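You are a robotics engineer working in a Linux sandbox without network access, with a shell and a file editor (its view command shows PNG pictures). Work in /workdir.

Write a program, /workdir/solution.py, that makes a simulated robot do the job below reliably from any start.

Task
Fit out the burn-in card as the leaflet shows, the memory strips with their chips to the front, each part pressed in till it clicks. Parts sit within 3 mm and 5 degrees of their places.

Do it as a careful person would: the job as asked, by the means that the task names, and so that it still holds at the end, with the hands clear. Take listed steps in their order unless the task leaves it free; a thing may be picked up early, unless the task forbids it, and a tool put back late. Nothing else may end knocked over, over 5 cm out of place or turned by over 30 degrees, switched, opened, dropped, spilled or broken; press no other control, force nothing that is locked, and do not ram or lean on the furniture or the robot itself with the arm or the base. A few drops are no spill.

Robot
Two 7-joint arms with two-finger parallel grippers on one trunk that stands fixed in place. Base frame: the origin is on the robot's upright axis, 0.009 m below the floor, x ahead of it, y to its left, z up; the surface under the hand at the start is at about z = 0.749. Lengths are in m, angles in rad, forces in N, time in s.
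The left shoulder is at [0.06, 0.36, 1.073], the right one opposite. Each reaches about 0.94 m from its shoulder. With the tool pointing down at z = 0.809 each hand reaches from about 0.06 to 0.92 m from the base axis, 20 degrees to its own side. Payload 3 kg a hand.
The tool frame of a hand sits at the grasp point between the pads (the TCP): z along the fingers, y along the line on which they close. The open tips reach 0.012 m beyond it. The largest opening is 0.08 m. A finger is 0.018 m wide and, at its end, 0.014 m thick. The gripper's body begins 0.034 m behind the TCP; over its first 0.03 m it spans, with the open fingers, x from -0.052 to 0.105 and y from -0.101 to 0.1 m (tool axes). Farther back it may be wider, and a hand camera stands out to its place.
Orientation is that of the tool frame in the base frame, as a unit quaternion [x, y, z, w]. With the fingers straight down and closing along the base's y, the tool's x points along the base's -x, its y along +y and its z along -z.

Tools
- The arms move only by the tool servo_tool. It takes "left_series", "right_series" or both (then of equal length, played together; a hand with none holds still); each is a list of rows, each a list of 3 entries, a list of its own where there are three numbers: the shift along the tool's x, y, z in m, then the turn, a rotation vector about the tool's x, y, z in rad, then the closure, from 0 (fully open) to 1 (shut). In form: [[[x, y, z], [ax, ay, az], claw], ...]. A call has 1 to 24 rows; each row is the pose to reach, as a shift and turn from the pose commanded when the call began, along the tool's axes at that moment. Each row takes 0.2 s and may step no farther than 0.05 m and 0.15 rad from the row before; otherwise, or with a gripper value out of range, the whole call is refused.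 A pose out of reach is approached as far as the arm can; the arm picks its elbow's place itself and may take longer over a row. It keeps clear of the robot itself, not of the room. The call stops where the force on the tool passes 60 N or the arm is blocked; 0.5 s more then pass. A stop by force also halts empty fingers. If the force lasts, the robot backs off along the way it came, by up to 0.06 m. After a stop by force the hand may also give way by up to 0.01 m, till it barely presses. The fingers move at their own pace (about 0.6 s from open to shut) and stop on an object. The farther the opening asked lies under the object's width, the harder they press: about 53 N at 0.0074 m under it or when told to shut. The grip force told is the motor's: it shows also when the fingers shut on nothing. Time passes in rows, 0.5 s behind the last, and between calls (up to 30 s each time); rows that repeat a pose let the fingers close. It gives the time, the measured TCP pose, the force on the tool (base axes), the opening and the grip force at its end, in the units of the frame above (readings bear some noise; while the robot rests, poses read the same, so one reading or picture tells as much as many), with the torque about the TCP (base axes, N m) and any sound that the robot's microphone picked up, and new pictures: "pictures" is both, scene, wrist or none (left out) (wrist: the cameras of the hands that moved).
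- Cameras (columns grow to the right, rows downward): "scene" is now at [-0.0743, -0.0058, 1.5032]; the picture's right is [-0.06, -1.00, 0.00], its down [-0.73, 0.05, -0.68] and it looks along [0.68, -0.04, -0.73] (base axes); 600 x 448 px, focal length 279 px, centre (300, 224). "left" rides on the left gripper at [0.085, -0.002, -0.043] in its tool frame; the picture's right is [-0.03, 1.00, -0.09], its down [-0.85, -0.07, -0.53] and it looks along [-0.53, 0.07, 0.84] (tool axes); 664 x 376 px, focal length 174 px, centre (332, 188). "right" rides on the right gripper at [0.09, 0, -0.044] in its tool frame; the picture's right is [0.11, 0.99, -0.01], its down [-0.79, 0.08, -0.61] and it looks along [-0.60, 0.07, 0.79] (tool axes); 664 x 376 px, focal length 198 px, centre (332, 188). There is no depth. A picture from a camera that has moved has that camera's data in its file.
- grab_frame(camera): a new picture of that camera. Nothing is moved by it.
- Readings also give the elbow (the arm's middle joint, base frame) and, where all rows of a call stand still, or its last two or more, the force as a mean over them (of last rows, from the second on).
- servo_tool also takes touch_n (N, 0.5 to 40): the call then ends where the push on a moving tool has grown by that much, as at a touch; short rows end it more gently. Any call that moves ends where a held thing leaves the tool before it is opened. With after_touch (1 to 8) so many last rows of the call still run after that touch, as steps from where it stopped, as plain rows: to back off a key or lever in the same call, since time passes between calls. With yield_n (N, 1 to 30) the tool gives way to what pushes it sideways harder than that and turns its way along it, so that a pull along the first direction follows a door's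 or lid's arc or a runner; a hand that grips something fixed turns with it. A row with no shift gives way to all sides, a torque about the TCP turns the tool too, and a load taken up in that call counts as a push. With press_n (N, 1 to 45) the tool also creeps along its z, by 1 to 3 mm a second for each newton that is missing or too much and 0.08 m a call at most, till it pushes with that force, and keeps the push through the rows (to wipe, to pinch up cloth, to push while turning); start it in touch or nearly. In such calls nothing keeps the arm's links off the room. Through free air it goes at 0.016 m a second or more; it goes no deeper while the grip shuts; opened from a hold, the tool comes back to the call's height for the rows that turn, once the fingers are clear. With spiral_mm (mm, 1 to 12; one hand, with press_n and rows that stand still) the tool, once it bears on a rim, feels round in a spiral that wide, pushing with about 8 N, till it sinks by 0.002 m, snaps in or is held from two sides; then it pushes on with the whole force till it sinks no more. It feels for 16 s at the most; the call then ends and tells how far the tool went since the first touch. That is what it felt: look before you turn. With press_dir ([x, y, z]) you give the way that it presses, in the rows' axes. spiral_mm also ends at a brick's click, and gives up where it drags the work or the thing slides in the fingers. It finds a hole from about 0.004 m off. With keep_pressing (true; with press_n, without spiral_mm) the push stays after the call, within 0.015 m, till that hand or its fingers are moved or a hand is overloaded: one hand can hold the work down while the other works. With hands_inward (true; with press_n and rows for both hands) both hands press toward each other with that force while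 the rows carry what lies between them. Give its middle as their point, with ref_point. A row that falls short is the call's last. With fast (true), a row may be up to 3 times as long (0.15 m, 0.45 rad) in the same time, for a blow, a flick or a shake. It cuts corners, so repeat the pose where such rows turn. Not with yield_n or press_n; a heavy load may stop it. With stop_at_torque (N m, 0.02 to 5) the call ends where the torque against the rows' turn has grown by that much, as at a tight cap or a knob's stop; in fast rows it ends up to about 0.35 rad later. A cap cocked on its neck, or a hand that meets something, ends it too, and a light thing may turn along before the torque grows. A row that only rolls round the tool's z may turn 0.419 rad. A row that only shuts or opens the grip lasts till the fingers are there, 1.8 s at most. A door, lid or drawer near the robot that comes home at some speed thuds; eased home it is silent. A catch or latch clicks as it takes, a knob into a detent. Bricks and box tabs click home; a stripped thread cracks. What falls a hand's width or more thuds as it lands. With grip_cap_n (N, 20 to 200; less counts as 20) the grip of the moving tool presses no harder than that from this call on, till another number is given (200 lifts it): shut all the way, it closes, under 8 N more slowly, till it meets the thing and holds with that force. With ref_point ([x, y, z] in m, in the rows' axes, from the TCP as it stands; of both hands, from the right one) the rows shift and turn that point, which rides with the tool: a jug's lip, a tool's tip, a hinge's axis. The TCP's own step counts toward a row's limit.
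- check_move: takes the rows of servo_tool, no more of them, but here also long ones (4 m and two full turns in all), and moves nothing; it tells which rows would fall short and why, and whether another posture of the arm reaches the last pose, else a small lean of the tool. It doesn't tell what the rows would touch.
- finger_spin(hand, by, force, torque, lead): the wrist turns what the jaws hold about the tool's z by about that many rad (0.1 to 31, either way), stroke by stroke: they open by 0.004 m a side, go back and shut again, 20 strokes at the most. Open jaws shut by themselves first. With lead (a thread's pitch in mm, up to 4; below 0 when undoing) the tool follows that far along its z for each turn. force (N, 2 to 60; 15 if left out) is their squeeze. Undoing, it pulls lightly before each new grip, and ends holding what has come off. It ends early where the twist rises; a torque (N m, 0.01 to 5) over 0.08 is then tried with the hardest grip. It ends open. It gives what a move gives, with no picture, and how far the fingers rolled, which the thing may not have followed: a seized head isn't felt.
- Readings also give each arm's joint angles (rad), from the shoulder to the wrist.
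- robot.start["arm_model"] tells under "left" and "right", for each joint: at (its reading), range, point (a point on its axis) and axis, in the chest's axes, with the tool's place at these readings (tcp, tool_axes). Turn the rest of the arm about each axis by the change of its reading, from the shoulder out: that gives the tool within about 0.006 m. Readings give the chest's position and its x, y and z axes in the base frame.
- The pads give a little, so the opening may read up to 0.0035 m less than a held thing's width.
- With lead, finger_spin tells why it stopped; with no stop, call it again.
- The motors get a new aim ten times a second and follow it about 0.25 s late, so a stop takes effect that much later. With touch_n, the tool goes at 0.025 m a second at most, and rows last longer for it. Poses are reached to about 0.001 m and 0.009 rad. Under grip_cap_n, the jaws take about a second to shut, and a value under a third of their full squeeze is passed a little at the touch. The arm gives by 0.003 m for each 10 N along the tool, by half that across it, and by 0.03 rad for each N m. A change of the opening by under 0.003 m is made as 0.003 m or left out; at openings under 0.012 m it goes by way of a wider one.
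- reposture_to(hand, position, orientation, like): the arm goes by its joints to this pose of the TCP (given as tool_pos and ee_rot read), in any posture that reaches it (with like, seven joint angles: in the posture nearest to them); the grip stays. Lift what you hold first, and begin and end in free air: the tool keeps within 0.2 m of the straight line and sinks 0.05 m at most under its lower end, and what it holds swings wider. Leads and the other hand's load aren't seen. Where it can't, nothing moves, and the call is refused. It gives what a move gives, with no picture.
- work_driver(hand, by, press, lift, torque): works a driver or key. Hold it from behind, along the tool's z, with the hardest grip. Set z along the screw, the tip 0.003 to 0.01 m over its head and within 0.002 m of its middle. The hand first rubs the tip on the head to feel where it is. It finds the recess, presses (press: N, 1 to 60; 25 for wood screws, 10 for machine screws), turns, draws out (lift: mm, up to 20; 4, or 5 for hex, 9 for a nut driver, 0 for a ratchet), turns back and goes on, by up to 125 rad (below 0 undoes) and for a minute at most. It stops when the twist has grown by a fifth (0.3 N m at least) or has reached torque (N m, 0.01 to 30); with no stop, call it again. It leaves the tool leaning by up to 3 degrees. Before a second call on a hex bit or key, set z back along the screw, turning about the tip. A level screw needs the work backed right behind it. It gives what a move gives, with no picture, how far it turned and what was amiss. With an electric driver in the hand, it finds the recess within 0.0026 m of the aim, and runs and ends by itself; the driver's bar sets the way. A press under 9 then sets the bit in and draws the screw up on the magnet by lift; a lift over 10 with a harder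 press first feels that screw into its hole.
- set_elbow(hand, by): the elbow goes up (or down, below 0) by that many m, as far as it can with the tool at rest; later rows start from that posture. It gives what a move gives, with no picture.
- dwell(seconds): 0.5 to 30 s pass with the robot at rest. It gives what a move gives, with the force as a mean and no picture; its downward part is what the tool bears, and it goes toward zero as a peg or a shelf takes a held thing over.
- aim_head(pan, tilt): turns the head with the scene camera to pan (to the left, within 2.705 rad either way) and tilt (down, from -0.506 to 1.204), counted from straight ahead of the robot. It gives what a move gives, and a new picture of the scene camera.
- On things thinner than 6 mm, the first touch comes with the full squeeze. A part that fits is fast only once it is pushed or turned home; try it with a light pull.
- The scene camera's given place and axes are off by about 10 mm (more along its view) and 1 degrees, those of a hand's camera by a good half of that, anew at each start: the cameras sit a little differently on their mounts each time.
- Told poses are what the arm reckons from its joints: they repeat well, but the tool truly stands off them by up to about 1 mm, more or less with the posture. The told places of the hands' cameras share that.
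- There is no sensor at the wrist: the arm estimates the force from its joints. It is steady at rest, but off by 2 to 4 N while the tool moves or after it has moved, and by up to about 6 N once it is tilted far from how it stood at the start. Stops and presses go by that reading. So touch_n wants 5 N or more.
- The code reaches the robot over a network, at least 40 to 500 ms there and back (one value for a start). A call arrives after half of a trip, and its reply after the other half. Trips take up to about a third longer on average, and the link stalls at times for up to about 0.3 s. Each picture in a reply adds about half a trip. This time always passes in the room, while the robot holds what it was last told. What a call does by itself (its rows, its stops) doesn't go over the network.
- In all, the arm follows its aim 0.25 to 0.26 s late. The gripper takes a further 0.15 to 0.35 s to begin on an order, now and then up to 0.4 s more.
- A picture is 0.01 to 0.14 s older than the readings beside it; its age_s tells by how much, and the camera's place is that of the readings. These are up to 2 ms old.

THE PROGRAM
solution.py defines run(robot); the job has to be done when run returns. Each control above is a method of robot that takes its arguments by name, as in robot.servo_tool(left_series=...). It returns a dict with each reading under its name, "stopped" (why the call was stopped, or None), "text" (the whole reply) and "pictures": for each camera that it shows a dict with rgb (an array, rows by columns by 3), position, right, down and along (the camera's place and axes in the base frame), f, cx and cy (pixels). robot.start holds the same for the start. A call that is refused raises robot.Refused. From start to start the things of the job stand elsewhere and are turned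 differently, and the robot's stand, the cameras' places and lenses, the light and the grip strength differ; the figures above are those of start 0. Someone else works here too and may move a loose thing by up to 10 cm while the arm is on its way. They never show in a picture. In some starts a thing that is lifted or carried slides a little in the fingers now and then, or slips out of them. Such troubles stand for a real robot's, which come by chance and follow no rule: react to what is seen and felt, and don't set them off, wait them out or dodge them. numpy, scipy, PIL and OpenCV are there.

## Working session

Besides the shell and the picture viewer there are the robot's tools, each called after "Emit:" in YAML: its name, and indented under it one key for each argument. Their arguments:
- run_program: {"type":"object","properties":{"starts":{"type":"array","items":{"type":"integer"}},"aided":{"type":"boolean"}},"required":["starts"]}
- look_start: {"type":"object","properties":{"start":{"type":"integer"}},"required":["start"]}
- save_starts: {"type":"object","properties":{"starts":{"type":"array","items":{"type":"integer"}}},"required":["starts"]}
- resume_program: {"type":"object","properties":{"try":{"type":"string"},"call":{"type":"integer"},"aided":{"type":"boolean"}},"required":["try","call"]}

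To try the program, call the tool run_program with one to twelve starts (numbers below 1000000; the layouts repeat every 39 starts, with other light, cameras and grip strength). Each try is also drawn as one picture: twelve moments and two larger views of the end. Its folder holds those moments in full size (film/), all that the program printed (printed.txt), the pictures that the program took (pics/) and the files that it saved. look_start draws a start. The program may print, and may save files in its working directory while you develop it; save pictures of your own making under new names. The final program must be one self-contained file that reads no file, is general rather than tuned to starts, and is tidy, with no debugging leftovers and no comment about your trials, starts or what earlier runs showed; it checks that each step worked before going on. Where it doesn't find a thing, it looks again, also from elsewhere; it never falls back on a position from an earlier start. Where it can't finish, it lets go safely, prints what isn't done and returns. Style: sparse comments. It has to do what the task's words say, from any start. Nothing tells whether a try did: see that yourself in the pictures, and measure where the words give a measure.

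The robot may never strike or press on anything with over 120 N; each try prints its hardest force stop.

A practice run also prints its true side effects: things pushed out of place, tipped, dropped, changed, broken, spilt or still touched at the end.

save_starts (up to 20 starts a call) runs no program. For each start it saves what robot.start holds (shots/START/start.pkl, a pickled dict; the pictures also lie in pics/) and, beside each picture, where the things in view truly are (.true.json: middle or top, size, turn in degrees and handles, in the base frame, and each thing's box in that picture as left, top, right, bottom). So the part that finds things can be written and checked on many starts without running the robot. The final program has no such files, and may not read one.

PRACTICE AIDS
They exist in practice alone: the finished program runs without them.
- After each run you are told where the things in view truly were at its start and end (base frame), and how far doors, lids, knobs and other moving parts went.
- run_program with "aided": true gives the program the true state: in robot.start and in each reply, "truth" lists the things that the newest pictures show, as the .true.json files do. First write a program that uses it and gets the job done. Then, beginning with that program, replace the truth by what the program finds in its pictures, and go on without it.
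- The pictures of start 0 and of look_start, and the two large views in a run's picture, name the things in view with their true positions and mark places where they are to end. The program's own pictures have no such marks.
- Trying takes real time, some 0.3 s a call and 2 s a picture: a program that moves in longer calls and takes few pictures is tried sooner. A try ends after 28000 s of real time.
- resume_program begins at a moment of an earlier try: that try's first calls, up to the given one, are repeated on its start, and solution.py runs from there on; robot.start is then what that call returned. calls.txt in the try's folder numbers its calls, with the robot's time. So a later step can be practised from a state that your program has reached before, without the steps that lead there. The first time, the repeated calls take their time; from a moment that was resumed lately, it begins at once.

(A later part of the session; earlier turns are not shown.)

View /workdir/v/a.png

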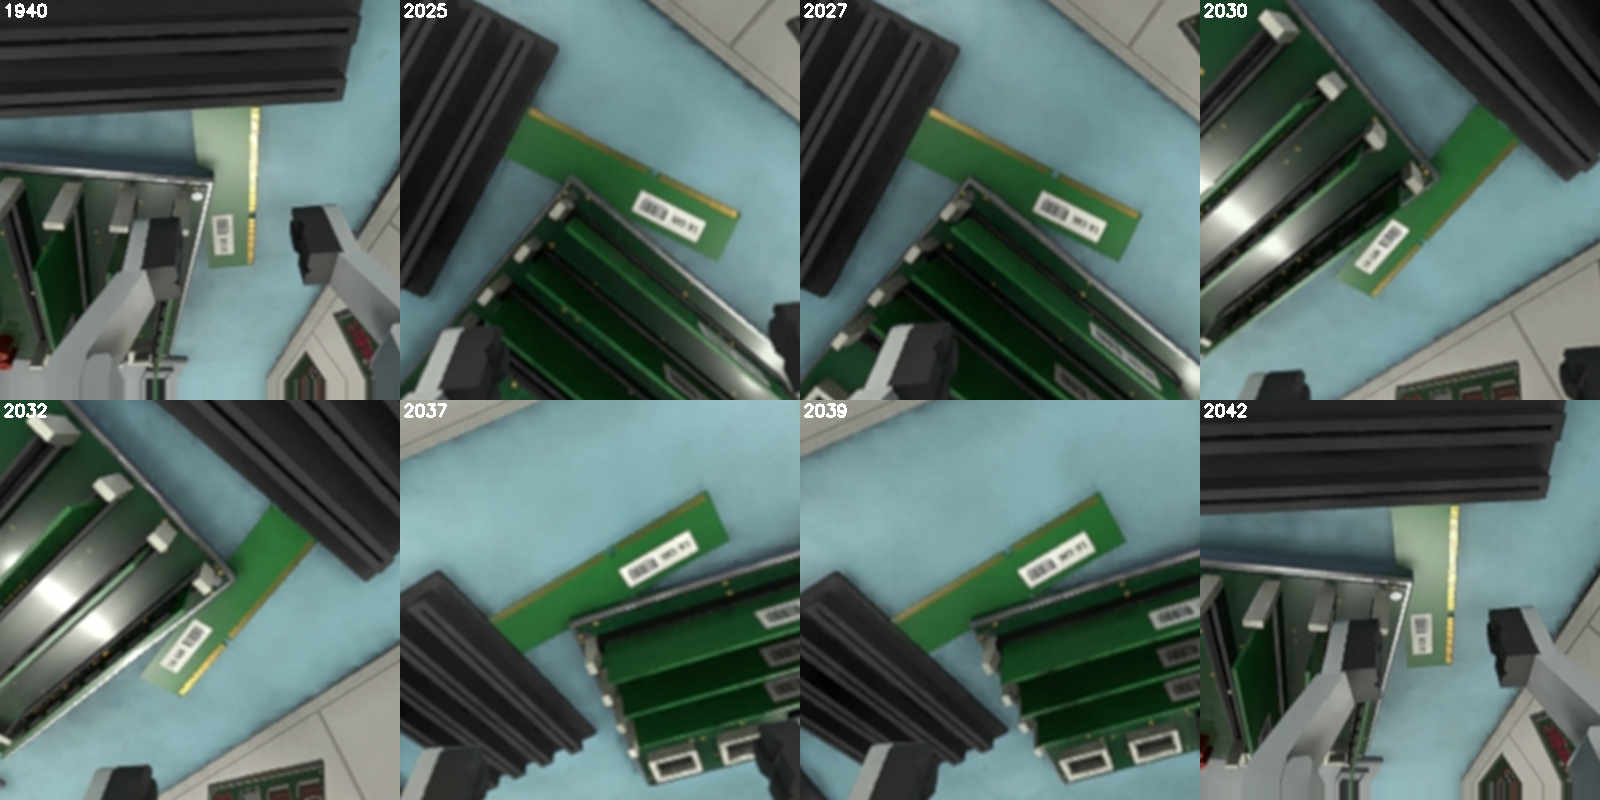

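```bash
cd /workdir && ls src dev && wc -l src/* && cat final.sh build.sh && cat src/60_job*
```

```text
dev:
collect.py
corr.py
corr2.py
dims.py
drops.py
e.py
e1.py
ed.py
faces.py
fitcard.py
fitparts.py
fits.pkl
force.py
geo0.py
he0.pkl
held.py
hm.py
kindstat.py
last.py
lg.sh
lib.py
lint.py
lp.py
map.py
peek.py
pl.pkl
post.py
ps.py
ps2.py
q.py
qq.py
recal.py
regress.py
runs_of.py
seg.sh
sim.py
st.py
stiff.py
stray.py
stray2.py
straylooks.pkl
sv.py
t.py
t2.py
t3.py
tr.sh
why.sh
worst.sh
wrap.py

src:
10_geometry.py
20_models.py
30_camera.py
35_card.py
38_room.py
40_parts.py
45_bench.py
50_arm.py
60_job.py
   199 src/10_geometry.py
    84 src/20_models.py
   112 src/30_camera.py
    75 src/35_card.py
    79 src/38_room.py
   386 src/40_parts.py
   298 src/45_bench.py
   288 src/50_arm.py
   799 src/60_job.py
  2320 total
cd /workdir; cat src/*.py | grep -v '#D$' | sed 's/#F //' > solution.py; python3 -c "import solution"
cd /workdir; cat src/*.py dev/wrap.py > solution.py; [ -n "$1" ] && sed -i "s/^SKIP = ()/SKIP = '$1'/" solution.py; [ -n "$2" ] && sed -i "s/^DROP = {}/DROP = $2/" solution.py; python3 -c "import solution"


# ---------------------------------------------------------------- the job

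# The hand's twist, tilt and distance for each calibration picture.
CALIBRATION_VIEWS = np.array([(-130, 25, 195), (-130, -15, 215), (-45, -25, 215), (-45, 5, 330), (-45, 20, 150),
                              (40, -22, 215), (40, 22, 150), (130, 35, 300), (130, 35, 160), (130, 5, 195)])
# Spots to survey, and offsets at which to feel for a socket, in the card's frame.
SURVEY = np.array([(230, -320), (40, -320), (60, -190), (240, -190), (420, -160), (400, 110), (230, -30), (230, 130),
                   (60, 130), (-110, 130), (-290, 90), (-280, -110), (-110, -190), (-170, -320)])
SEARCH = [(0, 0), (0, -1.2), (0, 1.2), (1.2, 0), (-1.2, 0), (0, 0)]
# Forces of the pushes, each with the greatest height from which a part may be let shoot home under it.
PUSHES = [(12, 20), (20, 20), (28, 9), (36, 6.6), (43, 4.3), (48, 2.6), (50, 2.2)]
# What it costs a plan to change hands, to lay the part down on the way, and to drag it first.
HANDOVER, DETOUR, DRAG = 3, 11, 17
CARD_SHIFT = 35
ATTEMPTS = 16
ATTEMPTS = 9  #D
DEGENERATE_FITS = ValueError, IndexError, cv2.error

Way = namedtuple('Way', 'cost arm part grip width rough pull sweep', defaults=(False, None, ()))


class Job:
    def __init__(self, robot):
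        self.robot, self.reply, self.clicked, self.card_lost = robot, robot.start, False, False
        self.bench, self.random = Bench(), np.random.default_rng(0)
        self.arms = [Arm(self, 'right', -1), Arm(self, 'left', 1)]
        self.overview, self.survey_shots, self.hints = [], [], {kind: [] for kind in BODY}
        self.failed, self.vain_searches = [], 0
        self.kind = self.mouth = self.places = self.card_home = self.rest_force = None

    def note(self, reply):
        self.reply = reply
        for sound in str(reply.get('heard')).split(', ') if self.rest_force is not None else ():
            self.clicked = {'snap': True, 'pop': False}.get(sound, self.clicked)
        if reply.get('heard'): log('  heard', reply.get('heard'))  #D
        for arm in self.arms:
            if arm.load and arm.is_empty:
                arm.load = None
                if not (arm.other.load or self.clicked):
                    self.places = None
                    self.hints[self.kind] += [(arm.pose @ inv(arm.grip))[:3, 3]] * 2
                    log('  lost at', arm.pose[:3, 3].round())  #D
                    arm.aim = arm.pose
                    arm.other.aim = arm.other.pose
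                    raise Trouble('it slipped out of the fingers')
        return reply

    @property
    def shape(self):
        return self.bench.shape(self.kind)

    @property
    def seats(self):
        return self.bench.seats(self.kind, self.mouth)

    @property
    def station(self):
        """The spot on the mat in front of the card over which the hands meet."""
        return apply(self.bench.card, np.array([0, -185, -BOARD * self.bench.scale]))

    def nearest_arm(self, place):
        return min(self.arms, key=lambda arm: norm(place - arm.shoulder))

    # ------------------------------------------------------------ looking

    def look_down(self):
        """Takes pictures from above everything and finds the card roughly."""
        for reach in (0, 70, -70):
            self.overview = []
            for arm in self.arms:
                for y in (400, 60):
                    arm.travel(frame([550 - y / 6 + reach, y * arm.side, 1070], tool(180, 8)))
                    self.overview += arm.shoot_pair(60)
            level = frame([650, 0, self.bench.card[2, 3]])
            spotted = [spot_card(shot, level, 330) for shot in self.overview[2::4]]
            card, _, likeness = max(spotted, key=lambda found: found[2])
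            log('card like', round(likeness, 2))  #D
            if likeness > .3:
                return card
        raise Trouble("the card isn't in sight")

    def set_up(self):
        """Finds the card and calibrates both hand cameras on it."""
        bench = self.bench
        bench.card, bench.scale, bench.cloud = self.look_down(), .97, np.zeros((0, 3))
        bench.see(self.overview)
        for arm in self.arms:
            middle, shots = heading(bench.card[:3, 3] - arm.shoulder) + 180 - 45 * arm.side, []
            for twist, tilt, distance in CALIBRATION_VIEWS + self.random.uniform(-3, 3, CALIBRATION_VIEWS.shape):
                changes = np.array(list(itertools.product((1, .8), range(-30, 31, 10), (0, 40))))
                poses = np.array([viewpoint(bench.card[:3, 3], middle - arm.side * twist * share, tilt + lean,
                                            distance + more) for share, lean, more in changes])
                poses = poses[np.argsort(abs(changes - [1, 0, 0]) @ [60, 1, .5] + 15 * arm.strain(poses))]
                free = bench.wide.depth(apply(poses, np.vstack(hand_points(80)))).max(1) < -10
                if any(map(arm.visit, poses[free & (arm.strain(poses) < .9)][:8:2])):
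                    shots.append(arm.shoot())
            if len(shots) < 7:
                raise Trouble("the card can't be seen from enough sides")
            first = arm is self.arms[0]
            card, scale, share = calibrate(shots, bench.card, bench.scale, 4 if first else .1)
            log('cal', arm.name, len(shots), card[:3, 3], round(scale, 4), round(share, 2), arm.camera.error)  #D
            if share < .4:
                raise Trouble("the card's sockets can't be made out")
            if first:
                bench.card, bench.table, self.card_home = card, card[2, 3] - BOARD * scale, card[:3, 3]
            bench.scale = scale
            front = apply(card, np.array([(x, y, -BOARD) for x in range(-200, 201, 20) for y in range(-220, -99, 20)]))
            arm.camera.mat = np.median(np.vstack([sample(shot.rgb, shot.project(front)[None])[0, shot.sees(front)]
                                                  for shot in shots]), 0)
            arm.offset, arm.aim = arm.offset + (bench.card - card)[:3, 3], shifted(arm.aim, (bench.card - card)[:3, 3])

    def track_card(self, shots):
        """Updates the card's pose; tells whether it was found near where it was."""
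        bench = self.bench
        shape, reaches = Shape(bench.card_solids(), spacing=2.5), (8, 6, 4, 3, 2, 2, 1.5, 1.2)
        start = frame([*bench.card[:2, 3], bench.table + BOARD * bench.scale], bench.card[:3, :3])
        fits = [fit_edges(shots, shape, start, FLAT, reaches=reaches[skip:]) for skip in (0, 2, 4)]
        if all(share < .29 for _, share in fits):
            for shift in itertools.product(range(-30, 31, 6), range(-30, 31, 6), [0]):
                card, share = fit_edges(shots, shape, shifted(start, shift), FLAT, reaches=reaches)
                fits.append((card, share - .08))
        card, share = max(fits, key=lambda fit: fit[1])
        log('  track', difference(card, bench.card)[[0, 1, 2, 5]], np.round([s for _, s in fits[:3]] + [share], 2))  #D
        keep('track', shots, bench.card, card, list(bench.fitted))  #D
        self.card_lost = share < .29
        if not self.card_lost:
            bench.card = card
        return not self.card_lost

    def find_card_again(self):
        bench = self.bench
        bench.card = self.look_down()
        bench.chart()
        if not self.track_card(self.nearest_arm(bench.card[:3, 3]).look(bench.card[:3, 3], 220, 3)):
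            raise Trouble("the card's sockets can't be made out")
        self.places = None

    def survey(self):
        """Maps the bench around the card."""
        bench, shots = self.bench, []
        for spot in SURVEY + self.random.uniform(-40, 40, SURVEY.shape) if self.survey_shots else SURVEY[2:-1]:
            place = apply(bench.card, np.r_[spot, -BOARD])
            shots += self.arms[int(spot[0] < 0)].look(place, 235, 1)
        for shot in self.overview:
            shot.correct(shot.camera.error)
        bench.cloud = np.zeros((0, 3))
        bench.see(self.overview)
        bench.cloud = bench.cloud[bench.cloud[:, 2] > bench.table + 60]
        self.survey_shots, self.places = shots, {}
        for place in self.likely_places('holder')[:2]:
            holder, share = locate_holder(self.shots_of(place), bench.shape('holder'), place, bench.table)
            log('holder', holder[:3, 3], round(share, 2), len(shots))  #D
            if share > .33:
                bench.stands['holder'] = holder
                break
        bench.see(shots)
        keep('survey', shots, bench.cloud, bench.card, bench.stands, list(bench.fitted))  #D

    def likely_places(self, kind):
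        bench = self.bench
        known = placed(bench.card_solids(), bench.card)
        places = likely_places(self.survey_shots[::2], kind, apply(bench.card, np.array([50, 0, -BOARD])), 500, known)
        return [place for place in places[:20] if bench.near.depth(place) < 55 and self.shots_of(place)]

    def shots_of(self, place):
        pairs = [pair for pair in zip(self.survey_shots[::2], self.survey_shots[1::2])
                 if pair[0].sees(place[None])[0] and self.bench.in_sight(place, pair[0].eye[None])[0]]
        return sum(sorted(pairs, key=lambda pair: norm(pair[0].eye - place))[:3], ())

    def leads(self):
        """The places at which to look for the part, the likeliest first."""
        bench, kind = self.bench, self.kind
        if self.card_lost:
            self.find_card_again()
        if self.places is None:
            self.survey()
        if kind not in self.places:
            places = self.likely_places(kind)[:6]
            if kind == 'sink':
                places += filter(self.shots_of, bench.lumps())
            if kind != 'strip':
                scene = Shape(bench.known(), spacing=4)
                fits = [locate(self.shots_of(place), self.shape, place, bench.table, scene) for place in places]
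                log('leads', [(T[:2, 3].round().tolist(), round(float(share), 2)) for T, share in fits])  #D
                places = [np.r_[T[:2, 3], max(apply(T, self.shape.corners)[:, 2].min(), bench.table + 5)]
                          for T, share in sorted(fits, key=lambda fit: -fit[1]) if share > .3]
            elif 'rack' in bench.stands:  # strays come first, before fitted strips bar the way to them
                places = sorted(places[:5], key=lambda place: norm(place - bench.stands['rack'][:3, 3]) < 80)
            self.places[kind] = [tuple(place) for place in places[:5]]
        self.places[kind][:0] = [(x, y, 5 + bench.exact.depth(np.array([x, y, 0]))) for x, y, _ in self.hints[kind]]
        self.hints[kind] = []
        return self.places[kind]

    def defer(self, lead):
        self.places[self.kind].sort(key=lambda other: other == lead)

    def sightings(self, leads):
        """Looks closely at the leads; yields each with the poses of the parts found there."""
        bench, kind = self.bench, self.kind
        for lead in list(leads):
            place = np.array(lead)
            shots = self.nearest_arm(place).look(place + (20 if kind == 'strip' else 5) * Z, 150, 3)
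            if len(shots) < 4:
                continue
            if bench.is_on_card(frame(place + 20 * Z)) and not self.track_card(shots[::2]):
                raise Trouble('the card was moved')
            bench.see(shots)
            keep('look', shots, kind, place, bench.table, bench.known())  #D
            poses = self.strips(shots, place) if kind == 'strip' else self.loose_part(shots, place)
            if poses:
                yield lead, poses
            else:
                self.places[kind].remove(lead)

    def loose_part(self, shots, place, racked=()):
        """The part's pose in a list, which is empty if it doesn't fit the shots or another kind fits them better."""
        bench, scene = self.bench, Shape(self.bench.known(racked), spacing=4)
        T, share = locate(shots, self.shape, place, bench.table, scene)
        log('  locate', T[:3, 3], round(share, 2), off(self, T))  #D
        if share < max(.5 - .03 * self.vain_searches, .42) or bench.is_fitted(T):
            return []
        for kind in BODY.keys() - {self.kind, 'strip'} if share < .7 and self.kind != 'strip' else ():
            rival, rival_share = locate(shots, bench.shape(kind), place, bench.table, scene)
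            if rival_share > share and norm((rival - T)[:3, 3]) < 18:
                log('  rather', kind, round(rival_share, 2))  #D
                return []
        return [T]

    def strips(self, shots, place):
        """The poses of the strips near the place, in their rack or astray."""
        bench, upright = self.bench, self.upright_strips(shots, place)
        racked = list(filter(bench.is_racked, upright))
        for stray in self.loose_part(shots, place, racked) if len(racked + bench.fitted) < len(RACK_SLOTS) else ():
            return [stray] + [T for T in upright if norm((abs(apply(inv(stray) @ T, 15 * Z)) - 15 * Z)[1:]) > 6]
        return upright

    def upright_strips(self, shots, place, aside=45):
        """Also finds the rack in which they stand."""
        bench = self.bench
        strips = list(filter(bench.could_stand, standing_strips(shots, place, bench.table, bench.scale)))
        if not strips:
            return []
        middle, across = np.mean(strips, 0)[:3, 3], .75 * strips[0][:3, 1]
        arm = self.nearest_arm(middle)
        if norm((middle - place)[:2]) > aside and (nearer := arm.look(middle + 5 * Z, 150, 3)):
            return self.upright_strips(nearer, middle, 2 * aside)
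        shots = [arm.shoot() for _ in arm.views(middle, 150, (Z + across, Z - across))] + shots[2::2]
        keep('strips', shots, strips)  #D
        fits = refine_strips(shots, self.shape, strips, bench.table + RACKED * bench.scale)
        for (T, share), S in zip(fits, strips): log('  strip', difference(inv(S) @ T, np.eye(4)).round(1), round(share, 2), off(self, T))  #D
        rack, share = locate_rack(shots, bench.shape('rack'), [T for T, _ in fits], bench.table, bench.scale)
< truncated lines 328-584 >
...m.name, difference(T, inv(arm.grip)).round(1), round(share, 2), off(self, arm.pose @ T))  #D
        if share < .4:
            raise Trouble("it can't be made out in the fingers")
        arm.grip = inv(T)

    def hand_over(self, giver):
        """Has the other hand look at the part and take it over if it can; gives the arm that then holds it."""
        taker, shots = giver.other, []
        T, planned = self.meeting(giver)
        giver.travel(T @ giver.grip)
        taker.jaws, views = 50, taker.approach(T @ planned)
        taker.travel(views[0], together=True)
        for view in views:
            taker.go(view)
            shots.append(taker.shoot_other())
        keep('offer', shots, self.kind, inv(giver.grip))  #D
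        slid, turned = (locate_held(shots, self.shape, [inv(giver.grip)], .01, play) for play in (0, 48))
        T, share = turned if turned[1] > slid[1] + .2 else slid
        log('  offer', giver.name, difference(T, inv(giver.grip)).round(1), round(share, 2), off(self, giver.pose @ T))  #D
        if share < .45:
            taker.go(views[0])
            self.inspect(giver)
            return giver
        giver.grip, T = centred(inv(T)), giver.pose @ T
        offer = self.taker_for(giver, lambda grip: norm(difference(grip, planned)[3:]) < 22, -.9)
        if not offer:
            taker.go(views[0])
            return giver
        _, width, grip = offer
        log('  taker', round(_, 1), 'w', round(width), grip[:3, 3], grip[:3, 2])  #D
        taker.jaws = width + SLACK
        taker.go(T @ grip @ frame(-35 * Z))
        taker.go(T @ grip @ frame(-18 * Z), 9)
        if taker.feel(taker.aim[:3, 2] * 18, 3) > 1.5:
            taker.go(T @ grip @ frame(-45 * Z), 8)
            raise Trouble('the hands are in the way of each other')
        taker.close_on(self.shape, T, width)
        if taker.gap > width + .6:  # it has closed on the giver's fingers
            taker.let_go()
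            return giver
        giver.let_go()
        return taker

    def put_down(self, arm):
        """Lays the part on a free spot that both hands reach."""
        bench, shape = self.bench, arm.load
        spots = self.station + list(itertools.product(range(-80, 21, 20), range(-160, 161, 20), [0]))
        room = cv2.distanceTransform((bench.near.heights < bench.table).astype(np.uint8), cv2.DIST_L2, 3) * AREA[2]
        spot = spots[np.argmax(np.minimum(room[bench.near.cells(spots)], 85) - norm(spots - self.station, axis=1) / 10)]
        turns = np.array([tool(azimuth, tilt) for azimuth in range(0, 360, 30) for tilt in range(-30, 51, 2)])
        parts = frame(spot, turns @ arm.grip[:3, :3].T)
        parts = shifted(parts, np.outer(bench.table - apply(parts, shape.corners)[..., 2].min(1), Z))
        poses = parts @ arm.grip
        tips = apply(poses, hand_points(round(arm.gap))[0])[..., 2].min(1)
        costs = self.pose_costs(shifted(poses, np.outer(np.maximum(bench.table - tips, 0), Z)), arm.gap + SLACK)[arm]
        costs += [norm(difference(levelled(shape, T), T)) / 3 for T in parts]
        arm.travel(shifted(poses[costs.argmin()], 25 * Z))
        arm.feel(-30 * Z, 1.5)
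        arm.let_go()
        self.hints[self.kind].append(spot)

    def hover(self, arm, way):
        """Brings the part close over its socket, looking where the card now is; tells whether it got there."""
        plunge, shots, self.rest_force = PLUNGE[self.kind] * self.bench.scale, [], None
        arm.travel(shifted(self.seats[way] @ arm.grip, (plunge + 50) * Z))
        for height in (12, 5):
            shots.append(arm.shoot())
            if not self.track_card(shots):
                raise Trouble('the card was moved')
            goal = shifted(self.seats[way] @ arm.grip, (plunge + height) * Z)
            drop = (goal - arm.aim)[:3, 3] * Z
            if norm(difference(shifted(arm.aim, drop), goal)) > 1.5:
                arm.go(shifted(goal, -drop), 12)
            if arm.feel(drop, 4) > 2:
                arm.go(shifted(arm.aim, 20 * Z), 5)
                return False
        return True

    def insert(self, arm, way):
        """Feels the part into its socket and presses it; tells whether it may be let go there."""
        home, plunge, rim = self.seats[way] @ arm.grip, PLUNGE[self.kind] * self.bench.scale, 0
        self.clicked, self.rest_force = False, arm.read('ft_force')
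        # A strip's slot has a wide, tight funnel: it wants a push, not a search.
        for k, offset in enumerate(SEARCH[:1] if self.kind == 'strip' else SEARCH):
            if k:
                arm.go(shifted(arm.aim, 4 * Z))
            arm.go(shifted(home, self.bench.card[:3, :3] @ [*offset, max(plunge, rim - 1) + 4]), 4)
            arm.feel((home - arm.aim)[2, 3] * Z, 1)
            log('  touch', offset, difference(arm.pose, home).round(1), arm.read('ft_force') - self.rest_force, off(self, arm.pose @ inv(arm.grip)))  #D
            height = (arm.pose - home)[2, 3]
            entered, rim = self.clicked or height < max(plunge - 1.6, rim - 2.8), max(rim, height)
            if entered or height > plunge + 7:
                break
        if height < plunge + 7:
            self.press(arm, home, np.inf if entered else max(plunge + .3, height - 2.5))
            log('  pressed', self.clicked, difference(arm.pose, home).round(1))  #D
        return self.clicked or (entered and self.kind != 'strip') or arm.feel(25 * Z, 2, 12) > 15

    def press(self, arm, home, rim):
        """Pushes straight down, harder step by step till it clicks, but only gently while it is higher than the rim."""
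        for force, highest in PUSHES:
            height = (arm.pose - home)[2, 3]
            if self.clicked or not -2.5 < height < highest or (force > 20 and height > rim):
                break
            missing = force * Z - (arm.read('ft_force') - self.rest_force)
            outward = unit((arm.aim[:3, 3] - arm.shoulder) * [1, 1, 0])
            goal = shifted(arm.aim, -missing * [.12, .12, .5] - .1 * missing[2] * outward)
            stopped = arm.play(arm.line(arm.aim, goal, 1.5) + [goal] * 2)
            log('   push', (arm.pose - arm.aim)[:3, 3].round(1), (arm.read('ft_force') - self.rest_force).round(), round((arm.pose - home)[2, 3], 1))  #D
            if stopped:
                break
        arm.play(arm.line(arm.aim, frame(arm.pose[:3, 3] - Z, arm.aim[:3, :3]), 4))

    def release(self, arm):
        """Lets go of the part in its socket; tells whether it stayed. If it came along, it is gripped again."""
        clicked = self.clicked
        arm.let_go()
        if clicked and not self.clicked:
            arm.set_jaws(0)
            arm.load = None if arm.is_empty else self.shape
        return not arm.load

    def fingertip_pose(self):
        """An arm and the pose in which its closed fingertips would rest on the middle of the seated part."""
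        turns = np.array([tool(azimuth, tilt) for azimuth in (90, -90) for tilt in range(-24, 25, 8)])
        tips = 12 * Z - np.outer(np.sign(turns[:, 2, 0].round(2)), X) * 9 * (BODY[self.kind][1] > 12)
        poses = self.seats[0] @ frame(self.shape.corners[:, 2].max() * Z, turns) @ frame(-tips)
        ways = [(cost + 8 * abs(pose[2, 0]), arm, pose) for arm, costs in self.pose_costs(poses, 0).items()
                for cost, pose in zip(costs, poses) if cost < np.inf]
        for _, arm, pose in sorted(ways, key=lambda way: way[0]):
            if arm.reaches(pose):
                return arm, pose
        raise Trouble('no hand gets at its socket')

    def press_with_fingertips(self):
        arm, home = self.fingertip_pose()
        arm.set_jaws(0, grip_cap_n=20)
        arm.travel(shifted(home, 25 * Z))
        self.rest_force = arm.read('ft_force')
        arm.feel(-26 * Z, 1.5)
        log('  fingertips', arm.name, home[:3, 2], (arm.pose - home)[2, 3])  #D
        if (arm.pose - home)[2, 3] < PLUNGE[self.kind]:
            self.press(arm, home, PLUNGE[self.kind] - 1)
        arm.go(shifted(home, 25 * Z), 8)
        if not self.clicked:
            raise Trouble("it doesn't click in")

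    def seat(self, arm):
        """Brings the held part into its socket, by way of the other hand if need be, and presses it home."""
        balked = 0
        for _ in range(6):
            _, awkward = hold_costs([arm.grip], np.array(BODY[self.kind]) * self.bench.scale / 2)
            costs = self.seat_costs(shifted(arm.grip, .7 * Z)[None], [arm.gap + SLACK - 2])[arm][:, 0] + awkward
            log('  seat cost', costs)  #D
            way = next((k for k in np.argsort(costs) if costs[k] < 10 and arm.reaches(self.seats[k] @ arm.grip)), None)
            if way is None or arm.holds_by_rim:
                arm = self.hand_over(arm)
                continue
            if self.hover(arm, way) and self.insert(arm, way) and self.release(arm):
                return
            balked += 1
            if balked == 3:
                self.hints[self.kind].append(self.seats[0][:3, 3])
                break
            self.inspect(arm)
        raise Trouble("it doesn't go into its socket")

    def make_room(self):
        """Draws the card a little forward if a hand could hardly get at its hindmost slot."""
        bench = self.bench
        self.leads()
        self.weigh_seating()
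        if any(takers and takers[0][0] < 4 for takers in self.takers.values()):
            return
        hands, angles = self.seats[0] @ frame(9 * Z, np.array([tool(0), tool(180)])), np.arange(-90, 91, 10)
        goals = self.card_home - CARD_SHIFT * turn(np.outer(angles, Z)) @ bench.card[:3, 1]
        pulls = (goals - bench.card[:3, 3]) * [1, 1, 0]
        costs = [np.min([*self.pose_costs(shifted(hands, pull), SLACK).values()], initial=6) + bench.cover(pull) / 20
                 for pull in pulls]
        pull = pulls[np.argmin(costs + abs(angles) / 60)]
        log('  room', np.round(costs, 1), pull)  #D
        if norm(pull) > 10:
            self.pull_card(pull)
            raise Trouble('the card had to be drawn forward first')

    def pull_card(self, pull):
        """Slides the card over the mat by one of its sockets."""
        bench, width = self.bench, 25 * self.bench.scale
        poses = bench.card @ frame(np.r_[-26, -52, 0] * bench.scale + 14 * Z, np.array([tool(0), tool(180)]))
        costs = [self.pose_costs(shifted(poses, share * pull), width + SLACK) for share in (0, 1)]
        ways = sorted(itertools.product(self.arms, (0, 1)), key=lambda way: sum(cost[way[0]][way[1]] for cost in costs))
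        for arm, pose in ((arm, poses[k]) for arm, k in ways if costs[0][arm][k] < np.inf and arm.reaches(poses[k])):
            arm.jaws, self.card_lost = width + SLACK, True
            arm.travel(shifted(pose, 30 * Z))
            if arm.feel(-30 * Z, 3) < 2:
                arm.set_jaws(0, grip_cap_n=20)
                log('  card held', arm.name, arm.gap, arm.read('ft_force'))  #D
                if abs(arm.gap - width) < 4:
                    arm.feel(pull, 2, 30)
                log('  card pulled', (arm.pose - pose)[:3, 3], arm.read('ft_force'))  #D
            return arm.let_go()

    def will_be_barred(self, T):
        """Tells whether the fitted strips would leave hardly a way to the part at T."""
        bench = self.bench
        bench.chart([apply(T, self.shape.corners)], 5, [apply(bench.seats(kind, mouth)[0], bench.shape(kind).corners)
                                                        for kind, mouths in STEPS[:2] for mouth in mouths])
        ways = self.rough_ways(T)
        bench.chart()
        log('  barred?', len(ways))  #D
        return len(ways) < 60

    def bring_forward(self):
        """Lays in the open any part of the kind that is on the card, or behind it where it couldn't be got at later."""
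        bench, hinted = self.bench, len(self.hints[self.kind])
        leads = [lead for k, lead in enumerate(self.leads())
                 if k < hinted or (abs(apply(inv(bench.card), np.array(lead)) - [0, 130, 0]) < [190, 50, 50]).all()]
        self.weigh_seating(0)
        for lead, (T,) in self.sightings(leads):
            if (bench.is_on_card(T) or self.will_be_barred(T)) and self.pick(lead, [T]):
                self.free_hands()

    def fit(self):
        """One go at fetching a part and fitting it."""
        bench, self.clicked, self.rest_force = self.bench, False, None
        leads = self.leads()
        self.weigh_seating()
        if not any(self.takers.values()):
            self.places = None
            raise Trouble('no hand gets at its socket')
        arm = next(filter(None, itertools.starmap(self.pick, self.sightings(leads))), None)
        if not arm:
            self.places, self.vain_searches = None, self.vain_searches + 1
            raise Trouble("it wasn't found where a hand can take it")
        self.seat(arm)
        if not self.clicked:
            self.hints[self.kind].append(self.seats[0][:3, 3])
            self.press_with_fingertips()
            self.hints[self.kind].pop()
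        bench.fitted.append((self.kind, inv(bench.card) @ self.seats[0]))
        bench.chart()
        self.failed, self.vain_searches = [], 0
        log('  fitted', off(self, self.seats[0]))  #D

    def free_hands(self):
        for arm in self.arms:
            if arm.load and arm.is_empty:
                arm.load = self.places = None
        for arm in self.arms:
            if arm.load and arm.other.load:
                arm.let_go()
            elif arm.load:
                self.put_down(arm)

    def stand_clear(self):
        for arm in self.arms:
            arm.park()

    def persist(self, step, attempts):
        for _ in range(attempts):
            log(self.kind, self.mouth, 't', self.reply['time_s'])  #D
            try:
                self.free_hands()
                step()
                return True
            except (Trouble, self.robot.Refused, *DEGENERATE_FITS) as trouble:
                log('TROUBLE', trouble)  #D
                if not isinstance(trouble, Trouble): log('CRASH', traceback.format_exc()[-900:])  #D
                #F print(f'Setback with the {self.kind}: {trouble}.')
        return False


def run(robot):
    job = Job(robot)
    sockets = [(kind, mouth) for kind, mouths in STEPS for mouth in mouths]
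    job.kind, job.mouth = sockets[0]
    if job.persist(job.set_up, 3):
        job.persist(job.make_room, 3)
        for job.kind, (job.mouth, *_) in STEPS[1:]:
            job.persist(job.bring_forward, 5)
        for job.kind, job.mouth in sockets:
            if job.kind in SKIP: continue  #D
            if not job.persist(job.fit, ATTEMPTS):
                job.failed, FAILS[:] = [], FAILS + [1]  #D
                if len(FAILS) < 2: continue  #D
                break
    left = [kind for kind, _ in sockets[len(job.bench.fitted):]]
    job.persist(job.stand_clear, 3)
    #F print(f'Not fitted: {", ".join(left)}.' if left else 'All parts have clicked in.')
```

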